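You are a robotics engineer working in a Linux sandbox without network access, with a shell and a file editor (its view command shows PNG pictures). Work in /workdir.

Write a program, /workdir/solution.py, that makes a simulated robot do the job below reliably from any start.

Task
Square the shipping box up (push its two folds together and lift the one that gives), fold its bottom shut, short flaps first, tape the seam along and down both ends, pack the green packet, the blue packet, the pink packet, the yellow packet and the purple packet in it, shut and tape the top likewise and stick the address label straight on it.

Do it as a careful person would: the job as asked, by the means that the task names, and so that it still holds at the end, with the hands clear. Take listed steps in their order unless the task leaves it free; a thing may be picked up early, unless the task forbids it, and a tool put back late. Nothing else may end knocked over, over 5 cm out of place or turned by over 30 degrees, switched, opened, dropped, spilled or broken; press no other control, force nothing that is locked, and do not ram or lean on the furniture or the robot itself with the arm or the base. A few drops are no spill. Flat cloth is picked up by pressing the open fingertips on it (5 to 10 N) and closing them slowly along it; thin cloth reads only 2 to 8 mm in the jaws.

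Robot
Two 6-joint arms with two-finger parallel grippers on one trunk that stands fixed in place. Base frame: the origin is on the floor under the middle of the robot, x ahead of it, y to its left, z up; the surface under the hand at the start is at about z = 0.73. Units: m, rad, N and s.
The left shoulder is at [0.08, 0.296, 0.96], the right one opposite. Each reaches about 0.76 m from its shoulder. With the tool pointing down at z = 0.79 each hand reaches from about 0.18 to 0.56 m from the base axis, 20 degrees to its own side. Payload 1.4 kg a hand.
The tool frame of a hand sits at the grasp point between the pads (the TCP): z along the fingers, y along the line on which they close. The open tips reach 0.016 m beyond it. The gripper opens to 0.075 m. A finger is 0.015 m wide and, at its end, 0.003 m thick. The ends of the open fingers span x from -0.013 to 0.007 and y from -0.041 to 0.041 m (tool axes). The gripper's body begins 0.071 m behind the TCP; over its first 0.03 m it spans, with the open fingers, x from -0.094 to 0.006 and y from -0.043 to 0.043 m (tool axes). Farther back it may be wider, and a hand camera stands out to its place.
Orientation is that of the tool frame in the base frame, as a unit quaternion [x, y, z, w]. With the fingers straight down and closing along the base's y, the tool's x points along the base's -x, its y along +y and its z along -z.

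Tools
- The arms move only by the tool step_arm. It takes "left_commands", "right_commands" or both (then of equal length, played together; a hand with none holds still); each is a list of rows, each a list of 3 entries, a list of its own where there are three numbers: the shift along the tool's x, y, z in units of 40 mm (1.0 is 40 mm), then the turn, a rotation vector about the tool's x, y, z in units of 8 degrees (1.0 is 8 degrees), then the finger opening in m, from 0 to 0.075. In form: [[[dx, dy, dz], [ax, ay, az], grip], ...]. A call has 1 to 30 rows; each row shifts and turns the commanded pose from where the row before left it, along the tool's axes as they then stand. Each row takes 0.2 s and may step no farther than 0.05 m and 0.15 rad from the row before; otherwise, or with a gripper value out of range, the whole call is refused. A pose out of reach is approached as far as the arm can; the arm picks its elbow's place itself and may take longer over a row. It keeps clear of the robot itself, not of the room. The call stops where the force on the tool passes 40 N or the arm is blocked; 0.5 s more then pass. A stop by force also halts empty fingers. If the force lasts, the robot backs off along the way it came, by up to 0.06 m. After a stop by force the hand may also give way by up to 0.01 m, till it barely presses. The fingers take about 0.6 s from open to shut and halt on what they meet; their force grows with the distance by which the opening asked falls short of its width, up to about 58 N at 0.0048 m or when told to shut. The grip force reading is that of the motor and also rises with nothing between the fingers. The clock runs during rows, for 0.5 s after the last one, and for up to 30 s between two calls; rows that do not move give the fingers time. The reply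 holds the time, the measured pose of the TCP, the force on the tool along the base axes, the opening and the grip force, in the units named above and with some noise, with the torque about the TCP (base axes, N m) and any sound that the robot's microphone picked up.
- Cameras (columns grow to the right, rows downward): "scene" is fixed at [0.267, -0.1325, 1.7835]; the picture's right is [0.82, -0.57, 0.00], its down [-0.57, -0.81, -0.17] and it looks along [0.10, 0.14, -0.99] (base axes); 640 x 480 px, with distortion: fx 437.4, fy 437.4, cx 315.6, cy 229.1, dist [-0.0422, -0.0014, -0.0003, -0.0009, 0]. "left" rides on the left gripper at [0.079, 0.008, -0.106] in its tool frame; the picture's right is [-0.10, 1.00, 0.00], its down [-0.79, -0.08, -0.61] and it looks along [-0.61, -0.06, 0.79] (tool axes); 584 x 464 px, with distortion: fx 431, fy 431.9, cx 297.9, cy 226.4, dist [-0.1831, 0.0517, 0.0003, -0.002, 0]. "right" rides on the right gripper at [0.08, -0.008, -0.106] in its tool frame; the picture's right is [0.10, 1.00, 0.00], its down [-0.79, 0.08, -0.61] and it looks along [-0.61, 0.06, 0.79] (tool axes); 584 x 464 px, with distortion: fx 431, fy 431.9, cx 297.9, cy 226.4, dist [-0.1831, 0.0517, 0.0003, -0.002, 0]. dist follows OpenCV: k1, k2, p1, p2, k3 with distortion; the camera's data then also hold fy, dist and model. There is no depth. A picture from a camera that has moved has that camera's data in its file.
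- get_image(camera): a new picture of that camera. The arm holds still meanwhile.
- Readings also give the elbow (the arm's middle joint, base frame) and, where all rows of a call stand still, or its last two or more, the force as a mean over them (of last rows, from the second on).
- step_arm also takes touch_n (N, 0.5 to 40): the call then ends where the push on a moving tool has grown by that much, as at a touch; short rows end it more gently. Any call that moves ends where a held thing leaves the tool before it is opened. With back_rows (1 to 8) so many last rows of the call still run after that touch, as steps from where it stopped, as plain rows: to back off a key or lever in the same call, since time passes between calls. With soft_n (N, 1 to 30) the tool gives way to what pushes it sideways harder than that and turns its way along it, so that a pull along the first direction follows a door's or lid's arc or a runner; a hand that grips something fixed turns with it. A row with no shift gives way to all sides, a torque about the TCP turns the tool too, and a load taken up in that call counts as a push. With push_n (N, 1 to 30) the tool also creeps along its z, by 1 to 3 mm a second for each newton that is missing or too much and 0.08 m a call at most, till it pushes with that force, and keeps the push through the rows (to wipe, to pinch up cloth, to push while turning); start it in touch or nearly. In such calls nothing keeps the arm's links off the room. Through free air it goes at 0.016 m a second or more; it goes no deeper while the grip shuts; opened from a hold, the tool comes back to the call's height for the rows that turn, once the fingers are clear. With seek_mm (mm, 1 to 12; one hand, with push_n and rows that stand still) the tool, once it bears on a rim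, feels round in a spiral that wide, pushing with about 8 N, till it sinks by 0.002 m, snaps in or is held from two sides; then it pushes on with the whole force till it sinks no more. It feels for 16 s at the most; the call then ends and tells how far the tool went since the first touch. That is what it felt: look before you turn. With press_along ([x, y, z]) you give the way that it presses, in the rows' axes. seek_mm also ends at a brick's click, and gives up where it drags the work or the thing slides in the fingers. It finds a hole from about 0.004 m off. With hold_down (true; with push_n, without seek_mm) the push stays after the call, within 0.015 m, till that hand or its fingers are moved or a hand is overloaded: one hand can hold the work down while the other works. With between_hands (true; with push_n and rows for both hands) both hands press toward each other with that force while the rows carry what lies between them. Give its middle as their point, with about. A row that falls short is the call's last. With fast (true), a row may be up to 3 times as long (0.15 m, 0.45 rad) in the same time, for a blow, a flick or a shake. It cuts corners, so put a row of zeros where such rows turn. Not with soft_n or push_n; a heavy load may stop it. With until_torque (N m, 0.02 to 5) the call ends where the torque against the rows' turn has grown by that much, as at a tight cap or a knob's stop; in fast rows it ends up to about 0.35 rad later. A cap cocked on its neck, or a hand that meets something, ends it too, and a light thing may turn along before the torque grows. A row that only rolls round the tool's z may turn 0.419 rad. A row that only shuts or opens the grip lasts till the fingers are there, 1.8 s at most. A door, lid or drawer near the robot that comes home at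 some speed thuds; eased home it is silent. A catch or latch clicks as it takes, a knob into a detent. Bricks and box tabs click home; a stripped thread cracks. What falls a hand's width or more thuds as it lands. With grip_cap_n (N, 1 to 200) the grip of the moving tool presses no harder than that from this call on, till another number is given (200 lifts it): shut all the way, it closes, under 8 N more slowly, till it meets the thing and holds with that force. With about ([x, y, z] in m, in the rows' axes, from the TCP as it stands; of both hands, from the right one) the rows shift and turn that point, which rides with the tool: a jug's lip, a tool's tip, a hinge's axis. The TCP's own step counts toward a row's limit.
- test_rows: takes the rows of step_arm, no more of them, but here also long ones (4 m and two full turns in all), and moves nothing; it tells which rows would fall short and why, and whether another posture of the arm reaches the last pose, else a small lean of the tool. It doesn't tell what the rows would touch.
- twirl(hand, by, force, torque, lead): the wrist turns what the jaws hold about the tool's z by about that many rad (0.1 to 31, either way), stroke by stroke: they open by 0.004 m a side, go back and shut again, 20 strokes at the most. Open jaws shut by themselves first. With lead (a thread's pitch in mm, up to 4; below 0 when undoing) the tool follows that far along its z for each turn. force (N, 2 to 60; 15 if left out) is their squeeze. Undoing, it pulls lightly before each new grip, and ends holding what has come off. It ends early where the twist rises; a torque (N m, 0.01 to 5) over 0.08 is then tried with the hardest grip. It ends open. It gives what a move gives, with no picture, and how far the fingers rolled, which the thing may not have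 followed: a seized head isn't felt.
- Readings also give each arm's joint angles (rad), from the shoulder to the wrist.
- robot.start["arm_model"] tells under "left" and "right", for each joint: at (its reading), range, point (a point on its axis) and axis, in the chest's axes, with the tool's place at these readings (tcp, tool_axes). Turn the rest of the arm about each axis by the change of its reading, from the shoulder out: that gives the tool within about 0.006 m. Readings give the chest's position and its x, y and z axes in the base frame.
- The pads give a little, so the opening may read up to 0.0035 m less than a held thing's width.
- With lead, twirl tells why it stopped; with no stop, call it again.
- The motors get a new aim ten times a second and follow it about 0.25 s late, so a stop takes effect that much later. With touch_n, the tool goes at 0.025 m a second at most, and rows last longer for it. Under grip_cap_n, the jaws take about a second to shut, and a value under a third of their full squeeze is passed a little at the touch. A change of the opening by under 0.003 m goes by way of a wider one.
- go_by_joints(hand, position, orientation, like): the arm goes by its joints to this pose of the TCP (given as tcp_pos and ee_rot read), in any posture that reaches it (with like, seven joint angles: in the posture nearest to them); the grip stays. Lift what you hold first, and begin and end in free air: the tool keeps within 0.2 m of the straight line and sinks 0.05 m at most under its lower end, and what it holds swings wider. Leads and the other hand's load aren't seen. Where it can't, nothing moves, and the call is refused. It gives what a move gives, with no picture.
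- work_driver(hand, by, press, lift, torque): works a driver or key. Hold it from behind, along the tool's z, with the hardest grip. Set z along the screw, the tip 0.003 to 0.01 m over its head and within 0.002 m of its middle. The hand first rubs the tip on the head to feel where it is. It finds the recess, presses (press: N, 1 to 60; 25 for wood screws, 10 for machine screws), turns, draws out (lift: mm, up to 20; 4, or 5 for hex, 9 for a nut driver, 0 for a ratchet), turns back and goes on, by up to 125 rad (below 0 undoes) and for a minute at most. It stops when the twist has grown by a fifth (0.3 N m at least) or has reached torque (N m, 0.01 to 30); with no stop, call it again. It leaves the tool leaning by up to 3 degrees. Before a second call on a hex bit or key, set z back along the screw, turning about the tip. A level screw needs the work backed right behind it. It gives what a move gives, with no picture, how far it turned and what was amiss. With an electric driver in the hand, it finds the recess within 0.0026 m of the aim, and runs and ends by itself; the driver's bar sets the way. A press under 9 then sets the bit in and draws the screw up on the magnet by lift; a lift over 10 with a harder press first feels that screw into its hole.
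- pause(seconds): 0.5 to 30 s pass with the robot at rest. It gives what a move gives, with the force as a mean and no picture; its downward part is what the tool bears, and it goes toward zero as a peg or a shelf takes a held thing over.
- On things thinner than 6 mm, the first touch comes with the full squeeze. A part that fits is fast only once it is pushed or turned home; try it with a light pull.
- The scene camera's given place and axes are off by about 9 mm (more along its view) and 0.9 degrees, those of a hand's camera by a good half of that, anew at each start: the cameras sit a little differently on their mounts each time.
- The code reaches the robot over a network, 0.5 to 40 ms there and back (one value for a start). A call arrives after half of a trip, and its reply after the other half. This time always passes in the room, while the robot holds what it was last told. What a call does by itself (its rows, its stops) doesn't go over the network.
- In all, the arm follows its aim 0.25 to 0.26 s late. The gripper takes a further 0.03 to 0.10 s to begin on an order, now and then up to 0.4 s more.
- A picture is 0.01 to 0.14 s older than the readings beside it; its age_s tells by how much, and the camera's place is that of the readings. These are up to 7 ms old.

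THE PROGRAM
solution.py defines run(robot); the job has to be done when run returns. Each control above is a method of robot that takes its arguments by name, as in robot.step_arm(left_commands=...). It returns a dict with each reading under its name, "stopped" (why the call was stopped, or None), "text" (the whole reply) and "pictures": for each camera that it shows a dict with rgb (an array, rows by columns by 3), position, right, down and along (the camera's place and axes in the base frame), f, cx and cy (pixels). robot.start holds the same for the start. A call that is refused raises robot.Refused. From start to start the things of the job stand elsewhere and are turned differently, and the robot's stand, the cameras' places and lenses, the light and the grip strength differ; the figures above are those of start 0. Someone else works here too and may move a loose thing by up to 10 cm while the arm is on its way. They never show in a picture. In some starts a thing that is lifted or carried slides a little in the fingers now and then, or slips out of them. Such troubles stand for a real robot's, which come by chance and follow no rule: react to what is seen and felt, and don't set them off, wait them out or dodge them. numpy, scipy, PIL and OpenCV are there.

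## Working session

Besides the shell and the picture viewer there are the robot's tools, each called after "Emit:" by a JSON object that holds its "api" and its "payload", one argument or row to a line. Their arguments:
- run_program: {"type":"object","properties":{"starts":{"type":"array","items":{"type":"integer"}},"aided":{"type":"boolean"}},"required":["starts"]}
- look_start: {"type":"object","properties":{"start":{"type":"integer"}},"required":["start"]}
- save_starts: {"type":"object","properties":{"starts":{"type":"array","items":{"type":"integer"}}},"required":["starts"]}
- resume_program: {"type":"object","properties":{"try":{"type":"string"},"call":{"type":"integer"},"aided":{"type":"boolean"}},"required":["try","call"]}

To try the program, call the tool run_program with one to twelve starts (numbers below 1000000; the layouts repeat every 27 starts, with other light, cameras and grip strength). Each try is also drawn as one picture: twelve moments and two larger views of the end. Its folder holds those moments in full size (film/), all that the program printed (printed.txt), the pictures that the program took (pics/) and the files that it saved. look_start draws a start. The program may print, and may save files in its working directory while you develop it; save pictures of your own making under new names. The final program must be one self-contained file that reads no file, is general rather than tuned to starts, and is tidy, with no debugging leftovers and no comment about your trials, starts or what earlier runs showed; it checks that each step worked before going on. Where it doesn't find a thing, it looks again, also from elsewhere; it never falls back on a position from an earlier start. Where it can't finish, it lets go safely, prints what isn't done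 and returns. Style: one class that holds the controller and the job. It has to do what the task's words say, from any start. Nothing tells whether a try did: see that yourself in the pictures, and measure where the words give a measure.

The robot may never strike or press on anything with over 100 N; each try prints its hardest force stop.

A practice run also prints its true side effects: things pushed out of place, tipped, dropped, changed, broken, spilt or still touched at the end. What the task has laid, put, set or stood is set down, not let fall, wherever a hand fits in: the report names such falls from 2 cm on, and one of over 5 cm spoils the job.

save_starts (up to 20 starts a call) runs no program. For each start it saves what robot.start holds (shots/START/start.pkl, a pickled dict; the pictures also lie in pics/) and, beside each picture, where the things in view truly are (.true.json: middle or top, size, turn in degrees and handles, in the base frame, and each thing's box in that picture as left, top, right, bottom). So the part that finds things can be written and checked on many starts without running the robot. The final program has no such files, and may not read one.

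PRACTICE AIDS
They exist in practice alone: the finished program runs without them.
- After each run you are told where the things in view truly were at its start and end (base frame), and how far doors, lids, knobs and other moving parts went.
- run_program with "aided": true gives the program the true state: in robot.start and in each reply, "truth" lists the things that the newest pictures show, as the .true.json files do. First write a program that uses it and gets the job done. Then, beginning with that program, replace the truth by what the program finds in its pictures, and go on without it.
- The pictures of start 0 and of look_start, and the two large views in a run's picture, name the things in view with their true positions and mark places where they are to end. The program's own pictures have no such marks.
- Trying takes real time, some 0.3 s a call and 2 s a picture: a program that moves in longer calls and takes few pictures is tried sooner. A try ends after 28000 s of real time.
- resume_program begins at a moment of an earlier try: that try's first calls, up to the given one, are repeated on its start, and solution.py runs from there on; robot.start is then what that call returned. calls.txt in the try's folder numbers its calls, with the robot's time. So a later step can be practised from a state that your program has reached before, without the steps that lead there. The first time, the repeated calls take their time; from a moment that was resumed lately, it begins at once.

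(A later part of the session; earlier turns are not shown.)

Emit:
{"api": "run_program", "payload": {
  "starts": [0,3,5,10,13,17,20,22,24],
  "aided": true
}}

```text
start 0: the program ran to its end; ended at 1047 s after 441 calls; force stops 0; side effects: none; picture: runs/056_start0/film.png
truly, at the start (base frame, m): shipping box middle [0.424, 0.229, 0.732], turned -87.0 degrees; green packet middle [0.629, 0.3, 0.746], turned 128.0 degrees; shipping box inside top [0.38, 0.227, 0.818], turned -87.0 degrees; blue packet middle [0.65, 0.19, 0.745], turned -1.0 degrees; pink packet middle [0.623, 0.09, 0.742], turned -56.0 degrees; yellow packet middle [0.648, -0.028, 0.744], turned 73.0 degrees; purple packet middle [0.332, -0.142, 0.742], turned -152.0 degrees; address label middle [0.465, -0.124, 0.805], turned -85.0 degrees; shipping box left bottom flap middle [0.333, 0.26, 0.739], turned to 0.0 degrees (shut 90.0, open 0.0); red rag middle [0.505, -0.588, 0.747]; shipping box front bottom flap middle [0.331, 0.224, 0.732], turned to 0.0 degrees (shut 90.0, open 0.0); shipping box left wall middle [0.423, 0.264, 0.739], turned to 2.0 degrees (shut 90.0, open 0.0); shipping box back bottom flap middle [0.339, 0.055, 0.742], turned to 0.0 degrees (shut 90.0, open 0.0); shipping box left top flap middle [0.512, 0.269, 0.739], turned to 0.0 degrees (shut 90.0, open 0.0); shipping box front top flap middle [0.518, 0.234, 0.732], turned to 0.0 degrees (shut 90.0, open 0.0); shipping box back wall middle [0.433, 0.059, 0.742], turned to 178.0 degrees (shut 90.0, open 0.0)
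truly, at the end (base frame, m): shipping box middle [0.391, 0.15, 0.782], turned 30.0 degrees; address label middle [0.405, 0.104, 0.835], turned -60.0 degrees; tub's lid middle [0.04, 0.698, 1.048], turned 90.0 degrees; small tub middle [0.04, 0.698, 1.0], turned 90.0 degrees; red tape gun middle [0.46, 0.503, 0.759], turned 9.0 degrees; shipping box front top flap middle [0.412, 0.112, 0.833], turned to 90.3 degrees (shut 90.0, open 0.0); shipping box right top flap middle [0.502, 0.113, 0.829], turned to 90.4 degrees (shut 90.0, open 0.0); shipping box left top flap middle [0.365, 0.035, 0.829], turned to 90.0 degrees (shut 90.0, open 0.0)
truly, parts that move: shipping box left bottom flap turns from 90 (shut) to 0 (open) degrees: 0 at the start, 0 to 152.9 on the way, 89.7 at the end; shipping box front bottom flap turns from 90 (shut) to 0 (open) degrees: 0 at the start, -0.1 to 90.4 on the way, 90 at the end; shipping box left wall turns from 90 (shut) to 0 (open) degrees: 2 at the start, 2 to 135 on the way, 90 at the end; shipping box back bottom flap turns from 90 (shut) to 0 (open) degrees: 0 at the start, 0 to 90.4 on the way, 90 at the end; shipping box left top flap turns from 90 (shut) to 0 (open) degrees: 0 at the start, 0 to 148.1 on the way, 90 at the end; shipping box front top flap turns from 90 (shut) to 0 (open) degrees: 0 at the start, 0 to 90.3 on the way, 90.3 at the end; shipping box back wall turns from 90 (shut) to 0 (open) degrees: 178 at the start, 45 to 178 on the way, 90 at the end; shipping box back top flap turns from 90 (shut) to 0 (open) degrees: 0 at the start, -0.9 to 90.3 on the way, 90.1 at the end
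The box is packed, taped and labelled.

start 3: the program ran to its end; ended at 1307 s after 523 calls; force stops 0; side effects: none; picture: runs/056_start3/film.png
truly, at the start (base frame, m): shipping box middle [0.415, 0.235, 0.732], turned -90.0 degrees; green packet middle [0.61, 0.32, 0.746], turned -87.0 degrees; shipping box inside top [0.37, 0.235, 0.818], turned -90.0 degrees; blue packet middle [0.61, 0.2, 0.745], turned -92.0 degrees; pink packet middle [0.637, 0.057, 0.742], turned 10.0 degrees; yellow packet middle [0.623, -0.127, 0.744], turned -37.0 degrees; purple packet middle [0.359, -0.153, 0.742], turned -110.0 degrees; address label middle [0.48, -0.15, 0.805], turned -90.0 degrees; shipping box left bottom flap middle [0.325, 0.27, 0.739], turned to 0.0 degrees (shut 90.0, open 0.0); shipping box front bottom flap middle [0.321, 0.235, 0.732], turned to 0.0 degrees (shut 90.0, open 0.0); shipping box left wall middle [0.415, 0.27, 0.739], turned to 2.0 degrees (shut 90.0, open 0.0); red rag middle [0.505, -0.588, 0.747]; shipping box left top flap middle [0.505, 0.27, 0.739], turned to 0.0 degrees (shut 90.0, open 0.0); shipping box front top flap middle [0.509, 0.235, 0.732], turned to 0.0 degrees (shut 90.0, open 0.0); shipping box back bottom flap middle [0.321, 0.065, 0.742], turned to 0.0 degrees (shut 90.0, open 0.0); shipping box back wall middle [0.415, 0.065, 0.742], turned to 178.0 degrees (shut 90.0, open 0.0)
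truly, at the end (base frame, m): shipping box middle [0.381, 0.159, 0.782], turned 31.0 degrees; address label middle [0.396, 0.108, 0.835], turned -58.0 degrees; shipping box front top flap middle [0.404, 0.123, 0.833], turned to 90.2 degrees (shut 90.0, open 0.0); small tub middle [0.04, 0.698, 1.0], turned 90.0 degrees; red tape gun middle [0.469, 0.456, 0.759], turned 10.0 degrees; shipping box right top flap middle [0.497, 0.127, 0.829], turned to 90.7 degrees (shut 90.0, open 0.0); shipping box left top flap middle [0.361, 0.047, 0.829], turned to 89.9 degrees (shut 90.0, open 0.0); red rag middle [0.505, -0.588, 0.747]
truly, parts that move: shipping box left bottom flap turns from 90 (shut) to 0 (open) degrees: 0 at the start, 0 to 153.7 on the way, 89.7 at the end; shipping box front bottom flap turns from 90 (shut) to 0 (open) degrees: 0 at the start, -1.5 to 90.3 on the way, 90 at the end; shipping box left wall turns from 90 (shut) to 0 (open) degrees: 2 at the start, 2 to 135 on the way, 87.7 at the end; shipping box left top flap turns from 90 (shut) to 0 (open) degrees: 0 at the start, 0 to 147.9 on the way, 89.9 at the end; shipping box front top flap turns from 90 (shut) to 0 (open) degrees: 0 at the start, -1 to 90.3 on the way, 90.2 at the end; shipping box back bottom flap turns from 90 (shut) to 0 (open) degrees: 0 at the start, -1.5 to 90.3 on the way, 90 at the end; shipping box back wall turns from 90 (shut) to 0 (open) degrees: 178 at the start, 45 to 178 on the way, 92.3 at the end; shipping box back top flap turns from 90 (shut) to 0 (open) degrees: 0 at the start, -1 to 90.3 on the way, 90.1 at the end
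squaring the box: not where it was: box
squaring the box: not where it was: box
squaring the box: not where it was: box
squaring the box: not where it was: box
sealing the top: the box doesn't get to its place
The box is packed, taped and labelled.

start 5: the program ran to its end; ended at 1198 s after 496 calls; force stops 0; side effects: none; picture: runs/056_start5/film.png
truly, at the start (base frame, m): shipping box middle [0.365, 0.284, 0.732], turned -92.0 degrees; green packet middle [0.569, 0.377, 0.746], turned -91.0 degrees; shipping box inside top [0.32, 0.285, 0.818], turned -92.0 degrees; blue packet middle [0.578, 0.259, 0.745], turned -104.0 degrees; pink packet middle [0.561, 0.163, 0.742], turned 22.0 degrees; yellow packet middle [0.583, 0.02, 0.744], turned -36.0 degrees; purple packet middle [0.284, -0.057, 0.742], turned 39.0 degrees; address label middle [0.413, -0.098, 0.805], turned -90.0 degrees; shipping box back bottom flap middle [0.266, 0.117, 0.742], turned to 0.0 degrees (shut 90.0, open 0.0); shipping box back wall middle [0.36, 0.114, 0.742], turned to 178.0 degrees (shut 90.0, open 0.0); label feeder middle [0.439, -0.098, 0.767], turned -90.0 degrees; shipping box left bottom flap middle [0.276, 0.322, 0.739], turned to 0.0 degrees (shut 90.0, open 0.0); shipping box back top flap middle [0.454, 0.111, 0.742], turned to 0.0 degrees (shut 90.0, open 0.0); shipping box front bottom flap middle [0.271, 0.287, 0.732], turned to 0.0 degrees (shut 90.0, open 0.0); shipping box left wall middle [0.366, 0.319, 0.739], turned to 2.0 degrees (shut 90.0, open 0.0); shipping box left top flap middle [0.456, 0.316, 0.739], turned to 0.0 degrees (shut 90.0, open 0.0)
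truly, at the end (base frame, m): shipping box middle [0.37, 0.195, 0.782], turned 30.0 degrees; address label middle [0.384, 0.147, 0.835], turned -61.0 degrees; shipping box front top flap middle [0.391, 0.157, 0.833], turned to 90.2 degrees (shut 90.0, open 0.0); red rag middle [0.455, -0.538, 0.747]; shipping box right top flap middle [0.479, 0.158, 0.829], turned to 89.9 degrees (shut 90.0, open 0.0); shipping box left top flap middle [0.343, 0.078, 0.829], turned to 89.9 degrees (shut 90.0, open 0.0); red tape gun middle [0.462, 0.551, 0.759], turned 24.0 degrees; shipping box back top flap middle [0.431, 0.079, 0.833], turned to 90.1 degrees (shut 90.0, open 0.0); shipping box right wall middle [0.517, 0.179, 0.782], turned to 91.5 degrees (shut 90.0, open 0.0); shipping box left wall middle [0.305, 0.058, 0.782], turned to 91.5 degrees (shut 90.0, open 0.0)
truly, parts that move: shipping box back bottom flap turns from 90 (shut) to 0 (open) degrees: 0 at the start, -0.6 to 90.3 on the way, 90 at the end; shipping box back wall turns from 90 (shut) to 0 (open) degrees: 178 at the start, 45 to 178 on the way, 88.5 at the end; shipping box left bottom flap turns from 90 (shut) to 0 (open) degrees: 0 at the start, 0 to 150.2 on the way, 89.7 at the end; shipping box back top flap turns from 90 (shut) to 0 (open) degrees: 0 at the start, -0.3 to 90.3 on the way, 90.1 at the end; shipping box front bottom flap turns from 90 (shut) to 0 (open) degrees: 0 at the start, -0.7 to 90.3 on the way, 90 at the end; shipping box left wall turns from 90 (shut) to 0 (open) degrees: 2 at the start, 2 to 135 on the way, 91.5 at the end; shipping box left top flap turns from 90 (shut) to 0 (open) degrees: 0 at the start, 0 to 147.6 on the way, 89.9 at the end; shipping box front top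 flap turns from 90 (shut) to 0 (open) degrees: 0 at the start, 0 to 90.3 on the way, 90.2 at the end
sealing the bottom: the tape doesn't take
packing the purple packet: no free way for the right arm
packing the purple packet: not where it was: purple
sealing the top: the tape doesn't take
The box is packed, taped and labelled.

start 10: the program ran to its end; ended at 655 s after 260 calls; force stops 0; side effects: none; picture: runs/056_start10/film.png
truly, at the start (base frame, m): shipping box middle [0.448, 0.154, 0.732], turned -89.0 degrees; green packet middle [0.727, 0.265, 0.746], turned 171.0 degrees; shipping box inside top [0.403, 0.153, 0.818], turned -89.0 degrees; blue packet middle [0.646, 0.144, 0.745], turned 86.0 degrees; pink packet middle [0.761, -0.199, 0.742], turned 50.0 degrees; yellow packet middle [0.658, -0.013, 0.744], turned -122.0 degrees; purple packet middle [0.479, -0.19, 0.742], turned -159.0 degrees; address label middle [0.579, -0.197, 0.805], turned -87.0 degrees; shipping box left bottom flap middle [0.357, 0.187, 0.739], turned to 0.0 degrees (shut 90.0, open 0.0); shipping box front bottom flap middle [0.354, 0.152, 0.732], turned to 0.0 degrees (shut 90.0, open 0.0); shipping box left wall middle [0.447, 0.189, 0.739], turned to 2.0 degrees (shut 90.0, open 0.0); shipping box left top flap middle [0.537, 0.19, 0.739], turned to 0.0 degrees (shut 90.0, open 0.0); shipping box front top flap middle [0.542, 0.155, 0.732], turned to 0.0 degrees (shut 90.0, open 0.0); shipping box back bottom flap middle [0.357, -0.018, 0.742], turned to 0.0 degrees (shut 90.0, open 0.0); shipping box back wall middle [0.451, -0.016, 0.742], turned to 178.0 degrees (shut 90.0, open 0.0); shipping box right bottom flap middle [0.362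, -0.053, 0.735], turned to -0.0 degrees (shut 90.0, open 0.0)
truly, at the end (base frame, m): shipping box middle [0.372, 0.165, 0.866], turned -153.0 degrees; green packet middle [0.727, 0.265, 0.746], turned 171.0 degrees; shipping box inside top [0.411, 0.088, 0.911], turned -153.0 degrees; blue packet middle [0.646, 0.144, 0.745], turned 86.0 degrees; pink packet middle [0.761, -0.199, 0.742], turned 50.0 degrees; yellow packet middle [0.658, -0.013, 0.744], turned -122.0 degrees; purple packet middle [0.479, -0.19, 0.742], turned -159.0 degrees; address label middle [0.579, -0.197, 0.805], turned -87.0 degrees; shipping box front bottom flap middle [0.391, 0.127, 0.917], turned to 90.1 degrees (shut 90.0, open 0.0); shipping box left bottom flap middle [0.481, 0.124, 0.913], turned to 90.0 degrees (shut 90.0, open 0.0); shipping box right bottom flap middle [0.341, 0.052, 0.913], turned to 90.0 degrees (shut 90.0, open 0.0); shipping box left wall middle [0.519, 0.144, 0.866], turned to 89.5 degrees (shut 90.0, open 0.0); shipping box back bottom flap middle [0.43, 0.049, 0.917], turned to 90.2 degrees (shut 90.0, open 0.0); shipping box right wall middle [0.303, 0.032, 0.866], turned to 89.5 degrees (shut 90.0, open 0.0); red tape gun middle [0.523, 0.446, 0.759], turned 6.0 degrees
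truly, parts that move: shipping box left bottom flap turns from 90 (shut) to 0 (open) degrees: 0 at the start, 0 to 148.5 on the way, 90 at the end; shipping box front bottom flap turns from 90 (shut) to 0 (open) degrees: 0 at the start, -0.3 to 90.3 on the way, 90.1 at the end; shipping box left wall turns from 90 (shut) to 0 (open) degrees: 2 at the start, 2 to 135 on the way, 89.5 at the end; shipping box left top flap turns from 90 (shut) to 0 (open) degrees: 0 at the start, -0.5 to 0 on the way, -0.2 at the end; shipping box front top flap turns from 90 (shut) to 0 (open) degrees: 0 at the start, -0.6 to 1 on the way, 0.9 at the end; shipping box back bottom flap turns from 90 (shut) to 0 (open) degrees: 0 at the start, -0.4 to 90.3 on the way, 90.2 at the end; shipping box back wall turns from 90 (shut) to 0 (open) degrees: 178 at the start, 45 to 178 on the way, 90.5 at the end; shipping box right bottom flap turns from 90 (shut) to 0 (open) degrees: -0 at the start, -0.1 to 143.5 on the way, 90 at the end
sealing the bottom: the tape has a gap
sealing the bottom: not where it was: box
sealing the bottom: not where it was: box
sealing the bottom: not where it was: box
sealing the bottom: not where it was: box
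sealing the bottom: not where it was: box
sealing the bottom: not where it was: box
Not done: sealing the bottom, laying the tape gun down, turning the box over, packing the green packet, packing the blue packet, packing the pink packet, packing the yellow packet, packing the purple packet, sealing the top, laying the tape gun down, sticking the label

start 13: the program ran to its end; ended at 1210 s after 527 calls; force stops 0; side effects: green packet was let fall 3 cm into its place; picture: runs/056_start13/film.png
truly, at the start (base frame, m): shipping box middle [0.415, 0.285, 0.732], turned -90.0 degrees; green packet middle [0.61, 0.37, 0.746], turned -87.0 degrees; shipping box inside top [0.37, 0.285, 0.818], turned -90.0 degrees; blue packet middle [0.61, 0.25, 0.745], turned -92.0 degrees; pink packet middle [0.635, 0.131, 0.742], turned 154.0 degrees; yellow packet middle [0.625, 0.037, 0.744], turned -66.0 degrees; purple packet middle [0.335, -0.147, 0.742], turned 44.0 degrees; address label middle [0.48, -0.1, 0.805], turned -90.0 degrees; red rag middle [0.505, -0.538, 0.747]; shipping box left bottom flap middle [0.325, 0.32, 0.739], turned to 0.0 degrees (shut 90.0, open 0.0); shipping box front bottom flap middle [0.321, 0.285, 0.732], turned to 0.0 degrees (shut 90.0, open 0.0); shipping box left wall middle [0.415, 0.32, 0.739], turned to 2.0 degrees (shut 90.0, open 0.0); shipping box back bottom flap middle [0.321, 0.115, 0.742], turned to 0.0 degrees (shut 90.0, open 0.0); shipping box back wall middle [0.415, 0.115, 0.742], turned to 178.0 degrees (shut 90.0, open 0.0); white rag tray middle [0.635, -0.535, 0.742], turned -90.0 degrees; shipping box left top flap middle [0.505, 0.32, 0.739], turned to 0.0 degrees (shut 90.0,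 open 0.0)
truly, at the end (base frame, m): shipping box middle [0.263, 0.131, 0.782], turned 83.0 degrees; green packet middle [0.335, 0.124, 0.753], turned -93.0 degrees; shipping box inside top [0.349, 0.121, 0.738], turned 83.0 degrees; blue packet middle [0.61, 0.25, 0.745], turned -92.0 degrees; pink packet middle [0.635, 0.131, 0.742], turned 154.0 degrees; yellow packet middle [0.625, 0.037, 0.744], turned -66.0 degrees; purple packet middle [0.335, -0.147, 0.742], turned 44.0 degrees; address label middle [0.48, -0.1, 0.805], turned -90.0 degrees; shipping box right top flap middle [0.364, 0.243, 0.872], turned to 0.2 degrees (shut 90.0, open 0.0); shipping box front top flap middle [0.263, 0.131, 0.876], turned to 0.5 degrees (shut 90.0, open 0.0); shipping box right wall middle [0.364, 0.244, 0.782], turned to 88.5 degrees (shut 90.0, open 0.0); shipping box back top flap middle [0.437, 0.114, 0.876], turned to -1.5 degrees (shut 90.0, open 0.0); shipping box right bottom flap middle [0.36, 0.201, 0.736], turned to 89.9 degrees (shut 90.0, open 0.0); red tape gun middle [0.47, 0.507, 0.759], turned 11.0 degrees; tub's lid middle [0.04, 0.748, 1.048], turned 90.0 degrees; red rag middle [0.505, -0.538, 0.747]
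truly, parts that move: shipping box left bottom flap turns from 90 (shut) to 0 (open) degrees: 0 at the start, 0 to 149.1 on the way, 89.9 at the end; shipping box front bottom flap turns from 90 (shut) to 0 (open) degrees: 0 at the start, -1.4 to 90.3 on the way, 90.1 at the end; shipping box left wall turns from 90 (shut) to 0 (open) degrees: 2 at the start, 2 to 135 on the way, 88.5 at the end; shipping box back bottom flap turns from 90 (shut) to 0 (open) degrees: 0 at the start, -1.5 to 90.3 on the way, 90.1 at the end; shipping box back wall turns from 90 (shut) to 0 (open) degrees: 178 at the start, 45 to 178 on the way, 91.5 at the end; shipping box left top flap turns from 90 (shut) to 0 (open) degrees: 0 at the start, -0.3 to 0.1 on the way, 0 at the end; shipping box front top flap turns from 90 (shut) to 0 (open) degrees: 0 at the start, -0.1 to 1.4 on the way, 0.5 at the end; shipping box back top flap turns from 90 (shut) to 0 (open) degrees: 0 at the start, -1.5 to 2.5 on the way, -1.5 at the end
squaring the box: stopped in row 3 (right hand): the arm was blocked; the commanded pose is now the measured one
squaring the box: stopped in row 3 (right hand): the arm was blocked; the commanded pose is now the measured one
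squaring the box: stopped in row 22 (right hand): the arm was blocked; the commanded pose is now the measured one
packing the green packet: stopped in row 6 (left hand): the held thing left the tool; the commanded pose is now the measured one
packing the green packet: a packet has slipped out of the fingers
packing the green packet: the green packet isn't in sight
packing the green packet: the green packet isn't in sight
packing the green packet: the green packet isn't in sight
packing the green packet: the green packet isn't in sight
packing the green packet: the green packet isn't in sight
Not done: packing the green packet, packing the blue packet, packing the pink packet, packing the yellow packet, packing the purple packet, sealing the top, laying the tape gun down, sticking the label

start 17: the program ran to its end; ended at 1082 s after 476 calls; force stops 1, the hardest at 40 N; side effects: none; picture: runs/056_start17/film.png
truly, at the start (base frame, m): shipping box middle [0.467, 0.214, 0.732], turned -103.0 degrees; green packet middle [0.677, 0.261, 0.746], turned 17.0 degrees; shipping box inside top [0.424, 0.224, 0.818], turned -103.0 degrees; blue packet middle [0.694, 0.149, 0.745], turned -117.0 degrees; pink packet middle [0.646, 0.041, 0.742], turned -80.0 degrees; yellow packet middle [0.668, -0.068, 0.744], turned -148.0 degrees; purple packet middle [0.394, -0.186, 0.742], turned 33.0 degrees; address label middle [0.507, -0.175, 0.805], turned -81.0 degrees; shipping box left bottom flap middle [0.387, 0.268, 0.739], turned to 0.0 degrees (shut 90.0, open 0.0); shipping box front bottom flap middle [0.376, 0.234, 0.732], turned to 0.0 degrees (shut 90.0, open 0.0); shipping box left wall middle [0.475, 0.248, 0.739], turned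 to 2.0 degrees (shut 90.0, open 0.0); shipping box back bottom flap middle [0.338, 0.069, 0.742], turned to 0.0 degrees (shut 90.0, open 0.0); red rag middle [0.555, -0.638, 0.747]; shipping box right bottom flap middle [0.335, 0.034, 0.735], turned to -0.0 degrees (shut 90.0, open 0.0); shipping box back wall middle [0.43, 0.048, 0.742], turned to 178.0 degrees (shut 90.0, open 0.0); shipping box left top flap middle [0.563, 0.229, 0.739], turned to 0.0 degrees (shut 90.0, open 0.0)
truly, at the end (base frame, m): shipping box middle [0.263, 0.107, 0.782], turned 77.0 degrees; green packet middle [0.287, 0.095, 0.752], turned -103.0 degrees; shipping box inside top [0.347, 0.088, 0.738], turned 77.0 degrees; blue packet middle [0.383, 0.029, 0.752], turned -120.0 degrees; pink packet middle [0.348, 0.097, 0.748], turned -106.0 degrees; yellow packet middle [0.648, -0.036, 0.753], turned -151.0 degrees; purple packet middle [0.394, -0.186, 0.742], turned 33.0 degrees; address label middle [0.507, -0.175, 0.805], turned -81.0 degrees; shipping box right top flap middle [0.373, 0.204, 0.872], turned to -0.0 degrees (shut 90.0, open 0.0); small tub middle [0.09, 0.648, 1.0], turned 90.0 degrees; shipping box front top flap middle [0.263, 0.107, 0.876], turned to 0.7 degrees (shut 90.0, open 0.0); shipping box right wall middle [0.374, 0.204, 0.782], turned to 91.5 degrees (shut 90.0, open 0.0); shipping box back top flap middle [0.43, 0.064, 0.876], turned to 0.8 degrees (shut 90.0, open 0.0); shipping box right bottom flap middle [0.363, 0.163, 0.736], turned to 89.9 degrees (shut 90.0, open 0.0); shipping box left top flap middle [0.32, -0.033, 0.872], turned to 0.3 degrees (shut 90.0, open 0.0)
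truly, parts that move: shipping box left bottom flap turns from 90 (shut) to 0 (open) degrees: 0 at the start, 0 to 150.7 on the way, 89.9 at the end; shipping box front bottom flap turns from 90 (shut) to 0 (open) degrees: 0 at the start, -0.8 to 90.3 on the way, 90.2 at the end; shipping box left wall turns from 90 (shut) to 0 (open) degrees: 2 at the start, 2 to 135 on the way, 91.5 at the end; shipping box back bottom flap turns from 90 (shut) to 0 (open) degrees: 0 at the start, -1 to 90.3 on the way, 90.1 at the end; shipping box right bottom flap turns from 90 (shut) to 0 (open) degrees: -0 at the start, -0 to 145.1 on the way, 89.9 at the end; shipping box back wall turns from 90 (shut) to 0 (open) degrees: 178 at the start, 45 to 178 on the way, 88.5 at the end; shipping box left top flap turns from 90 (shut) to 0 (open) degrees: 0 at the start, 0 to 1.3 on the way, 0.3 at the end; shipping box front top flap turns from 90 (shut) to 0 (open) degrees: 0 at the start, 0 to 0.9 on the way, 0.7 at the end
packing the blue packet: not where it was: blue
packing the yellow packet: stopped in row 7 (left hand): the force on the tool passed its limit at 40 N (the readings are from after the stop); the commanded pose is now the measured one
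packing the yellow packet: not where it was: yellow
packing the yellow packet: not where it was: yellow
packing the yellow packet: not where it was: yellow
packing the yellow packet: not where it was: yellow
packing the yellow packet: the yellow packet isn't in sight
packing the yellow packet: not where it was: yellow
Not done: packing the yellow packet, packing the purple packet, sealing the top, laying the tape gun down, sticking the label

start 20: the program ran to its end; ended at 900 s after 398 calls; force stops 0; side effects: none; picture: runs/056_start20/film.png
truly, at the start (base frame, m): shipping box middle [0.465, 0.235, 0.732], turned -90.0 degrees; green packet middle [0.691, 0.31, 0.746], turned -61.0 degrees; shipping box inside top [0.42, 0.235, 0.818], turned -90.0 degrees; blue packet middle [0.679, 0.186, 0.745], turned -25.0 degrees; pink packet middle [0.657, 0.088, 0.742], turned -86.0 degrees; yellow packet middle [0.694, -0.023, 0.744], turned -129.0 degrees; purple packet middle [0.368, -0.111, 0.742], turned -108.0 degrees; address label middle [0.53, -0.15, 0.805], turned -90.0 degrees; shipping box left bottom flap middle [0.375, 0.27, 0.739], turned to 0.0 degrees (shut 90.0, open 0.0); shipping box front bottom flap middle [0.371, 0.235, 0.732], turned to 0.0 degrees (shut 90.0, open 0.0); shipping box left wall middle [0.465, 0.27, 0.739], turned to 2.0 degrees (shut 90.0, open 0.0); shipping box back bottom flap middle [0.371, 0.065, 0.742], turned to 0.0 degrees (shut 90.0, open 0.0); shipping box right bottom flap middle [0.375, 0.03, 0.735], turned to -0.0 degrees (shut 90.0, open 0.0); shipping box back wall middle [0.465, 0.065, 0.742], turned to 178.0 degrees (shut 90.0, open 0.0); shipping box left top flap middle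 [0.555, 0.27, 0.739], turned to 0.0 degrees (shut 90.0, open 0.0); shipping box right wall middle [0.465, 0.03, 0.735], turned to 2.0 degrees (shut 90.0, open 0.0)
truly, at the end (base frame, m): shipping box middle [0.314, 0.171, 0.866], turned -144.0 degrees; green packet middle [0.691, 0.31, 0.746], turned -61.0 degrees; shipping box inside top [0.364, 0.101, 0.911], turned -144.0 degrees; blue packet middle [0.679, 0.186, 0.745], turned -25.0 degrees; pink packet middle [0.657, 0.088, 0.742], turned -86.0 degrees; yellow packet middle [0.694, -0.023, 0.744], turned -129.0 degrees; purple packet middle [0.368, -0.111, 0.742], turned -108.0 degrees; address label middle [0.53, -0.15, 0.805], turned -90.0 degrees; shipping box front bottom flap middle [0.339, 0.136, 0.917], turned to 90.3 degrees (shut 90.0, open 0.0); tub's lid middle [0.09, 0.698, 1.048], turned 90.0 degrees; shipping box left bottom flap middle [0.429, 0.147, 0.913], turned to 90.3 degrees (shut 90.0, open 0.0); shipping box right bottom flap middle [0.301, 0.055, 0.913], turned to 90.0 degrees (shut 90.0, open 0.0); shipping box back bottom flap middle [0.391, 0.066, 0.917], turned to 90.2 degrees (shut 90.0, open 0.0); red tape gun middle [0.524, 0.455, 0.759], turned 9.0 degrees; shipping box right wall middle [0.266, 0.03, 0.866], turned to 90.4 degrees (shut 90.0, open 0.0)
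truly, parts that move: shipping box left bottom flap turns from 90 (shut) to 0 (open) degrees: 0 at the start, 0 to 149.4 on the way, 90.3 at the end; shipping box front bottom flap turns from 90 (shut) to 0 (open) degrees: 0 at the start, -0.4 to 90.3 on the way, 90.3 at the end; shipping box left wall turns from 90 (shut) to 0 (open) degrees: 2 at the start, 2 to 135 on the way, 90.4 at the end; shipping box back bottom flap turns from 90 (shut) to 0 (open) degrees: 0 at the start, 0 to 90.3 on the way, 90.2 at the end; shipping box right bottom flap turns from 90 (shut) to 0 (open) degrees: -0 at the start, -0.1 to 147.2 on the way, 90 at the end; shipping box back wall turns from 90 (shut) to 0 (open) degrees: 178 at the start, 45 to 178 on the way, 89.6 at the end; shipping box left top flap turns from 90 (shut) to 0 (open) degrees: 0 at the start, 0 to 0 on the way, 0 at the end; shipping box right wall turns from 90 (shut) to 0 (open) degrees: 2 at the start, 2 to 135 on the way, 90.4 at the end
sealing the bottom: the box isn't in sight
sealing the bottom: a pose is out of reach
sealing the bottom: a pose is out of reach
sealing the bottom: a pose is out of reach
sealing the bottom: a pose is out of reach
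sealing the bottom: a pose is out of reach
sealing the bottom: a pose is out of reach
Not done: sealing the bottom, laying the tape gun down, turning the box over, packing the green packet, packing the blue packet, packing the pink packet, packing the yellow packet, packing the purple packet, sealing the top, laying the tape gun down, sticking the label

start 22: the program ran to its end; ended at 751 s after 307 calls; force stops 0; side effects: none; picture: runs/056_start22/film.png
truly, at the start (base frame, m): shipping box middle [0.411, 0.156, 0.732], turned -83.0 degrees; green packet middle [0.679, 0.279, 0.746], turned -82.0 degrees; shipping box inside top [0.367, 0.151, 0.818], turned -83.0 degrees; blue packet middle [0.686, 0.167, 0.745], turned -100.0 degrees; pink packet middle [0.671, 0.071, 0.742], turned -2.0 degrees; yellow packet middle [0.703, -0.078, 0.744], turned 161.0 degrees; purple packet middle [0.421, -0.203, 0.742], turned -27.0 degrees; address label middle [0.523, -0.191, 0.805], turned -96.0 degrees; shipping box left bottom flap middle [0.318, 0.18, 0.739], turned to 0.0 degrees (shut 90.0, open 0.0); shipping box front bottom flap middle [0.318, 0.145, 0.732], turned to 0.0 degrees (shut 90.0, open 0.0); shipping box left wall middle [0.407, 0.191, 0.739], turned to 2.0 degrees (shut 90.0, open 0.0); red rag middle [0.555, -0.638, 0.747]; shipping box back bottom flap middle [0.339, -0.024, 0.742], turned to 0.0 degrees (shut 90.0, open 0.0); shipping box left top flap middle [0.496, 0.202, 0.739], turned to 0.0 degrees (shut 90.0, open 0.0); shipping box back wall middle [0.432, -0.012, 0.742], turned to 178.0 degrees (shut 90.0, open 0.0); shipping box front top flap middle [0.505, 0.168, 0.732], turned to 0.0 degrees (shut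 90.0, open 0.0)
truly, at the end (base frame, m): shipping box middle [0.249, 0.103, 0.782], turned 80.0 degrees; green packet middle [0.279, 0.12, 0.752], turned -100.0 degrees; shipping box inside top [0.334, 0.088, 0.738], turned 80.0 degrees; blue packet middle [0.393, 0.08, 0.752], turned -100.0 degrees; pink packet middle [0.671, 0.071, 0.742], turned -2.0 degrees; yellow packet middle [0.703, -0.078, 0.744], turned 161.0 degrees; purple packet middle [0.421, -0.203, 0.742], turned -27.0 degrees; address label middle [0.523, -0.191, 0.805], turned -96.0 degrees; shipping box right top flap middle [0.356, 0.208, 0.872], turned to 0.2 degrees (shut 90.0, open 0.0); small tub middle [0.09, 0.648, 1.0], turned 90.0 degrees; shipping box front top flap middle [0.25, 0.103, 0.876], turned to 1.0 degrees (shut 90.0, open 0.0); shipping box right wall middle [0.356, 0.208, 0.782], turned to 89.5 degrees (shut 90.0, open 0.0); shipping box back top flap middle [0.42, 0.073, 0.876], turned to 0.5 degrees (shut 90.0, open 0.0); shipping box right bottom flap middle [0.349, 0.166, 0.736], turned to 89.9 degrees (shut 90.0, open 0.0); shipping box left top flap middle [0.313, -0.031, 0.872], turned to 1.1 degrees (shut 90.0, open 0.0)
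truly, parts that move: shipping box left bottom flap turns from 90 (shut) to 0 (open) degrees: 0 at the start, 0 to 151.2 on the way, 89.9 at the end; shipping box front bottom flap turns from 90 (shut) to 0 (open) degrees: 0 at the start, 0 to 90.3 on the way, 90.2 at the end; shipping box left wall turns from 90 (shut) to 0 (open) degrees: 2 at the start, 2 to 135 on the way, 89.5 at the end; shipping box back bottom flap turns from 90 (shut) to 0 (open) degrees: 0 at the start, 0 to 90.3 on the way, 90.1 at the end; shipping box left top flap turns from 90 (shut) to 0 (open) degrees: 0 at the start, 0 to 1.7 on the way, 1.1 at the end; shipping box back wall turns from 90 (shut) to 0 (open) degrees: 178 at the start, 45 to 178 on the way, 90.5 at the end; shipping box front top flap turns from 90 (shut) to 0 (open) degrees: 0 at the start, -1.1 to 1 on the way, 1 at the end; shipping box back top flap turns from 90 (shut) to 0 (open) degrees: 0 at the start, 0 to 0.7 on the way, 0.5 at the end
packing the blue packet: the blue packet isn't in the box
packing the blue packet: the blue packet is out of reach
packing the blue packet: the blue packet is out of reach
packing the blue packet: the blue packet is out of reach
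packing the blue packet: the blue packet is out of reach
packing the blue packet: the blue packet is out of reach
packing the blue packet: the blue packet is out of reach
Not done: packing the blue packet, packing the pink packet, packing the yellow packet, packing the purple packet, sealing the top, laying the tape gun down, sticking the label

start 24: the program ran to its end; ended at 664 s after 242 calls; force stops 0; side effects: none; picture: runs/056_start24/film.png
truly, at the start (base frame, m): shipping box middle [0.421, 0.274, 0.732], turned -79.0 degrees; green packet middle [0.663, 0.337, 0.746], turned -76.0 degrees; shipping box inside top [0.377, 0.265, 0.818], turned -79.0 degrees; blue packet middle [0.651, 0.215, 0.745], turned -156.0 degrees; pink packet middle [0.697, -0.019, 0.742], turned 49.0 degrees; yellow packet middle [0.677, 0.115, 0.744], turned 107.0 degrees; purple packet middle [0.387, -0.095, 0.742], turned 50.0 degrees; address label middle [0.523, -0.092, 0.805], turned -91.0 degrees; red rag middle [0.555, -0.538, 0.747]; shipping box left bottom flap middle [0.326, 0.291, 0.739], turned to 0.0 degrees (shut 90.0, open 0.0); shipping box front bottom flap middle [0.329, 0.256, 0.732], turned to 0.0 degrees (shut 90.0, open 0.0); shipping box left wall middle [0.414, 0.308, 0.739], turned to 2.0 degrees (shut 90.0, open 0.0); shipping box back bottom flap middle [0.361, 0.089, 0.742], turned to 0.0 degrees (shut 90.0, open 0.0); shipping box left top flap middle [0.503, 0.325, 0.739], turned to 0.0 degrees (shut 90.0, open 0.0); shipping box back wall middle [0.453, 0.107, 0.742], turned to 178.0 degrees (shut 90.0, open 0.0); shipping box front top flap middle [0.513, 0.291, 0.732], turned to 0.0 degrees (shut 90.0, open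 0.0)
truly, at the end (base frame, m): shipping box middle [0.258, 0.228, 0.866], turned -132.0 degrees; green packet middle [0.663, 0.337, 0.746], turned -76.0 degrees; shipping box inside top [0.322, 0.169, 0.911], turned -132.0 degrees; blue packet middle [0.651, 0.215, 0.745], turned -156.0 degrees; pink packet middle [0.697, -0.019, 0.742], turned 49.0 degrees; yellow packet middle [0.677, 0.115, 0.744], turned 107.0 degrees; purple packet middle [0.387, -0.095, 0.742], turned 50.0 degrees; address label middle [0.523, -0.092, 0.805], turned -91.0 degrees; shipping box front bottom flap middle [0.271, 0.216, 0.957], turned to 23.1 degrees (shut 90.0, open 0.0); shipping box left bottom flap middle [0.372, 0.226, 0.913], turned to 89.9 degrees (shut 90.0, open 0.0); shipping box back bottom flap middle [0.377, 0.111, 0.96], turned to 8.9 degrees (shut 90.0, open 0.0); shipping box right bottom flap middle [0.268, 0.108, 0.914], turned to 88.7 degrees (shut 90.0, open 0.0); shipping box front top flap middle [0.259, 0.227, 0.773], turned to 1.1 degrees (shut 90.0, open 0.0); shipping box back wall middle [0.382, 0.106, 0.866], turned to 92.2 degrees (shut 90.0, open 0.0); shipping box right wall middle [0.238, 0.077, 0.866], turned to 87.8 degrees (shut 90.0, open 0.0); tub's lid middle [0.09, 0.748, 1.048], turned 90.0 degrees
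truly, parts that move: shipping box left bottom flap turns from 90 (shut) to 0 (open) degrees: 0 at the start, 0 to 148.4 on the way, 89.9 at the end; shipping box front bottom flap turns from 90 (shut) to 0 (open) degrees: 0 at the start, -0.1 to 23.1 on the way, 23.1 at the end; shipping box left wall turns from 90 (shut) to 0 (open) degrees: 2 at the start, 2 to 135 on the way, 87.8 at the end; shipping box back bottom flap turns from 90 (shut) to 0 (open) degrees: 0 at the start, 0 to 19.8 on the way, 8.9 at the end; shipping box left top flap turns from 90 (shut) to 0 (open) degrees: 0 at the start, 0 to 0 on the way, 0 at the end; shipping box back wall turns from 90 (shut) to 0 (open) degrees: 178 at the start, 45 to 178 on the way, 92.2 at the end; shipping box front top flap turns from 90 (shut) to 0 (open) degrees: 0 at the start, 0 to 1.1 on the way, 1.1 at the end; shipping box back top flap turns from 90 (shut) to 0 (open) degrees: 0 at the start, -1.5 to 0.2 on the way, -0.2 at the end
sealing the bottom: the box isn't in sight
sealing the bottom: no free way for the right arm
sealing the bottom: no free way for the right arm
sealing the bottom: the left arm can't get there
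sealing the bottom: the left arm can't get there
sealing the bottom: the left arm can't get there
sealing the bottom: the left arm can't get there
Not done: sealing the bottom, laying the tape gun down, turning the box over, packing the green packet, packing the blue packet, packing the pink packet, packing the yellow packet, packing the purple packet, sealing the top, laying the tape gun down, sticking the label
```

```bash
cd /workdir; cat dev/lg.sh; for s in 0 3 5 10 13 17 20 22 24; do echo "== $s"; grep -E 'SETBACK|VEER|END' runs/056_start$s/log.txt | cut -c1-170 | awk '!seen[substr($0,index($0," "))]++'; done
```

```text
#!/bin/bash
# lg.sh run start from to [grep -v pattern]
awk -v a=$3 -v b=$4 '{n=substr($1,2)+0; if(n>=a&&n<=b)print}' /workdir/runs/$1_start$2/log.txt | grep -v "seen 0.0" | grep -vE "${5:-@@}" | sed -E 's/\[ +/[/g; s/\. / /g; s/\.\]/]/g; s/ +/ /g; s/0\.([0-9]{2,3})/.\1/g' | cut -c1-${W:-210}
== 0
#162 VEER 8 room 1.50
#343 VEER 0 room 1.24
#441 END t=1046 cpu=247
== 3
#79 SETBACK not where it was: box confirm < approach < approach < slide_flat < lay_out < square < stand_on_top
#191 VEER 3 room 1.50
#405 SETBACK the box doesn't get to its place bring_box < seal
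#429 VEER 0 room 1.14
#523 END t=1307 cpu=379
== 5
#136 VEER 8 room 1.50
#156 SETBACK the tape doesn't take tape_seam < seal
#309 SETBACK no free way for the right arm find_way < travel < travel < set_down < fetch < pack
#322 SETBACK not where it was: purple confirm < approach < approach < grasp < fetch < pack
#369 VEER 0 room 0.87
#496 END t=1198 cpu=329
== 10
#135 VEER 0 room 1.50
#165 SETBACK the tape has a gap tape_seam < seal
#182 SETBACK not where it was: box confirm < approach < approach < fold_long < seal
#260 END t=655 cpu=207
== 13
#120 SETBACK stopped in row 3 (right hand): the arm was blocked; the commanded pose is now the measured one heed_stop < send < move < move_both < pop_open < open_box < sq
#171 SETBACK stopped in row 22 (right hand): the arm was blocked; the commanded pose is now the measured one heed_stop < send < move < move_both < pop_open < open_box < s
#249 VEER 0 room 1.07
#326 SETBACK stopped in row 6 (left hand): the held thing left the tool; the commanded pose is now the measured one heed_stop < send < move < set_down < fetch < pack
#333 SETBACK in recover a packet has slipped out of the fingers
#366 SETBACK the green packet isn't in sight take_stock < take_stock < pack
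#527 END t=1210 cpu=328
== 17
#138 VEER 8 room 1.50
#224 SETBACK not where it was: blue confirm < approach < approach < drag < fetch < pack
#276 SETBACK stopped in row 7 (left hand): the force on the tool passed its limit at 40 N (the readings are from after the stop); the commanded pose is now the measured o
#298 SETBACK not where it was: yellow confirm < approach < approach < grasp < fetch < pack
#426 SETBACK the yellow packet isn't in sight take_stock < take_stock < pack
#476 END t=1082 cpu=305
== 20
#138 SETBACK the box isn't in sight aim_tape < aim_tape < seal
#145 VEER 8 room 1.50
#166 SETBACK a pose is out of reach heed_stop < send < move < roll_tape < tape_seam < seal
#398 END t=900 cpu=177
== 22
#135 VEER 3 room 1.50
#250 SETBACK the blue packet isn't in the box pack
#254 SETBACK the blue packet is out of reach drag < fetch < pack
#307 END t=751 cpu=251
== 24
#156 SETBACK the box isn't in sight aim_tape < aim_tape < seal
#162 SETBACK in recover no free way for the right arm
#177 SETBACK the left arm can't get there travel < travel < approach < approach < carry_box < steer < bring_box < seal
#242 END t=664 cpu=322
```

```bash
cd /workdir; dev/lg.sh 056 22 205 256 'travel|see (pink|yellow|purple|label|gun)' | tail -60
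```

```text
#213 T box [.347 .095 .782] d[-3 2 0] rot[0 -0 -1] skew 90 1 0 1 0 gr[18 47 15] -9/3
#215 see green 1 .01 no merit .99 seen 1.00 off [11 15 0] err [-1 -2 1] 2
#215 STEP 6 packing the blue packet t=523 cpu=137
#216 see box 1 .01 SURE merit 2.03 seen 1.00 off [-4 1 0] err [-2 -1 -0] rot[-0 0 1] skew 90/90
#216 T box [.347 .095 .782] d[2 1 0] rot[0 -0 -1] skew 90 1 0 1 0 gr[18 47 15] -8/3
#216 APPROACH drag blue left 1.00 [0 0 36.18 -4.11 51.23 47.24]
#220 see blue 2 .01 SURE merit 2.32 seen .94 off [1 0 0] err [1 1 0] -2
#220 see box 1 .01 SURE merit 2.12 seen 1.00 off [-0 -1 0] err [-2 -2 -0] rot[0 0 1] skew 90/90
#221 drag 544.8 |l [.687 .175 .774] e[2 3 3] 0.6d F[1 -1 -5] g0.0/41 
#221 T box [.347 .095 .782] d[2 1 0] rot[-0 -0 -1] skew 90 1 0 1 0
#222 drag 548.5 |l [.573 .218 .793] e[0 2 -2] 0.2d F[-0 0 0] g0.0/42 
#222 T box [.346 .095 .782] d[2 1 0] rot[-0 -0 -1] skew 90 1 0 1 0
#223 see box 1 .01 SURE merit 2.14 seen 1.00 off [-0 -1 0] err [-2 -2 -0] rot[0 0 0] skew 90/90
#225 see blue 1 .01 no merit -.54 seen 1.00 off [-33 -9 0] err [-146 33 0] -0
#225 see blue 1 0.5 SURE merit 2.47 seen 1.00 off [112 -41 0] err [-1 1 0] -0
#225 see box 1 .01 SURE merit 2.06 seen 1.00 off [-0 -0 0] err [-2 -1 -0] rot[-0 0 1] skew 90/90
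#225 T box [.347 .095 .782] d[2 1 0] rot[0 -0 -1] skew 90 1 0 1 0 gr[18 47 15] -8/3
#225 APPROACH drag blue left 1.00 [0 0 -79.96 -24.1 63.21 13.39]
#229 see blue 2 .01 SURE merit 2.39 seen .76 off [1 -0 0] err [1 0 0] -2
#229 see box 1 .01 SURE merit 2.15 seen 1.00 off [-0 -1 0] err [-2 -2 -0] rot[0 0 1] skew 90/90
#230 drag 568.3 |l [.682 .173 .769] e[1 2 1] 0.5d F[1 -1 -4] g0.0/41 
#230 T box [.347 .095 .782] d[2 1 0] rot[-0 -0 -1] skew 90 1 0 1 0
#231 drag 572.5 |l [.577 .212 .798] e[-1 1 -2] 0.3d F[-1 0 1] g0.0/41 
#231 T box [.346 .095 .782] d[2 1 0] rot[-0 -0 -1] skew 90 1 0 1 0
#232 see blue 1 .01 SURE merit 2.15 seen .37 off [20 -1 0] err [-1 1 0] -1
#232 see box 1 .01 SURE merit 1.99 seen 1.00 off [-0 -0 0] err [-2 -1 -0] rot[0 0 1] skew 90/90
#234 see box 1 .01 SURE merit 2.04 seen 1.00 off [-0 -0 0] err [-2 -1 -0] rot[-0 0 1] skew 90/90
#234 T box [.347 .095 .782] d[2 1 0] rot[0 -0 -1] skew 90 1 0 1 0 gr[18 47 15] -8/3
#234 APPROACH grasp blue left .93 [-.12 -.18 6.42]
#238 see blue 2 .01 SURE merit 2.24 seen 1.00 off [1 -2 0] err [-0 -2 0] -0
#238 see box 1 .01 SURE merit 2.06 seen .99 off [0 -0 0] err [-1 -1 -0] rot[0 0 1] skew 90/90
#239 grasp 588.2 |l [.595 .206 .756] e[-3 3 -5] 0.8d F[-0 -0 1] g74.0/0 
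#239 T box [.346 .095 .782] d[1 1 0] rot[-0 -0 -1] skew 90 1 0 1 0
#240 grasp 590.5 |l [.596 .205 .755] e[-3 3 -5] 0.8d F[-1 -0 1] g52.2/19 
#240 T box [.346 .095 .782] d[1 1 0] rot[-0 -0 -1] skew 90 1 0 1 0
#241 grasp 591.7 |l [.595 .206 .798] e[-4 3 -8] 1.0d F[-1 -1 2] g52.2/19 
#241 T box [.346 .095 .782] d[1 1 0] rot[-0 -0 -1] skew 90 1 0 1 0 blue in hand [-1 -0 10] yaw -102 tilt 0
#243 set_down 597.5 |l [.372 .093 .822] e[-3 1 -3] 0.8d F[0 0 1] g52.2/19 
#243 T box [.346 .095 .782] d[2 1 0] rot[0 -0 -1] skew 90 1 0 1 0 blue in hand [-1 -0 10] yaw -103 tilt 18 gr[18 47 15] -8/3 bl[2 -29 76] -1/18
#244 set_down 599.5 |l [.383 .089 .778] e[-1 3 -3] 0.3d F[-1 -0 1] g53.1/6 
#244 T box [.347 .095 .782] d[2 1 0] rot[0 -0 -1] skew 90 1 0 1 0 blue in hand [-1 0 10] yaw -102 tilt 18 gr[18 47 15] -8/3 bl[0 -41 32] -0/18
#245 set_down 600.8 |l [.384 .087 .779] e[0 2 -2] 0.2d F[-1 0 1] g60.0/0 
#245 T box [.347 .095 .782] d[2 1 0] rot[0 -0 -1] skew 90 1 0 1 0 gr[18 47 15] -8/3 bl[-0 -44 15] 1/0
#246 fetch 603.1 |l [.338 .097 .802] e[-1 2 -0] 0.6d F[-0 -0 1] g0.1/40 
#246 T box [.346 .095 .782] d[2 1 0] rot[0 -0 -1] skew 90 1 0 1 0 gr[18 47 15] -8/3 bl[-0 -44 15] 1/0
#247 fetch 605.2 |l [.344 .094 .77 ] e[1 -0 1] 0.3d F[-0 0 -1] g57.6/0 
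#247 T box [.344 .09 .782] d[-1 -4 0] rot[0 -0 2] skew 90 1 0 1 0 gr[19 61 15] 2/4 bl[4 -59 16] 2/1
#248 fetch 607.5 |l [.347 .112 .985] e[0 3 -0] 0.6d F[-1 -0 2] g59.7/0 
#248 T box [.344 .09 .782] d[-1 -4 0] rot[0 -0 2] skew 90 1 0 1 0 gr[19 61 15] 2/4 bl[4 -59 15] 2/0
#250 see blue 1 .01 SURE merit 1.77 seen .29 off [36 -0 0] err [34 1 0] 0
#250 SETBACK the blue packet isn't in the box pack
#250 RECOVER True False
#251 recover 613.2 |l [.268 .404 1.077] e[-2 0 -1] 0.3d F[-0 0 -0] g67.9/0 |r [.261 -.402 1.072] e[-2 2 -2] 0.4d F[-0 0 0] g20.2/0 
#251 T box [.344 .09 .782] d[-1 -4 0] rot[0 -0 2] skew 90 1 0 1 0
#254 see box 1 .01 SURE merit 1.89 seen 1.00 off [-2 -5 0] err [-1 -1 -0] rot[-0 0 0] skew 90/90
#254 T box [.344 .09 .782] d[1 1 0] rot[0 -0 -0] skew 90 1 0 1 0 gr[22 60 15] -1/4 bl[1 -59 15] -1/0
#254 SETBACK the blue packet is out of reach drag < fetch < pack
#254 RECOVER True False
#255 recover 625.5 |l [.272 .407 1.074] e[0 2 -3] 0.9d F[-1 -0 1] g74.8/0 |r [.265 -.403 1.073] e[-2 1 -1] 0.3d F[0 -0 -0] g27.9/0 
#255 T box [.344 .09 .782] d[1 1 0] rot[0 -0 -0] skew 90 1 0 1 0
```

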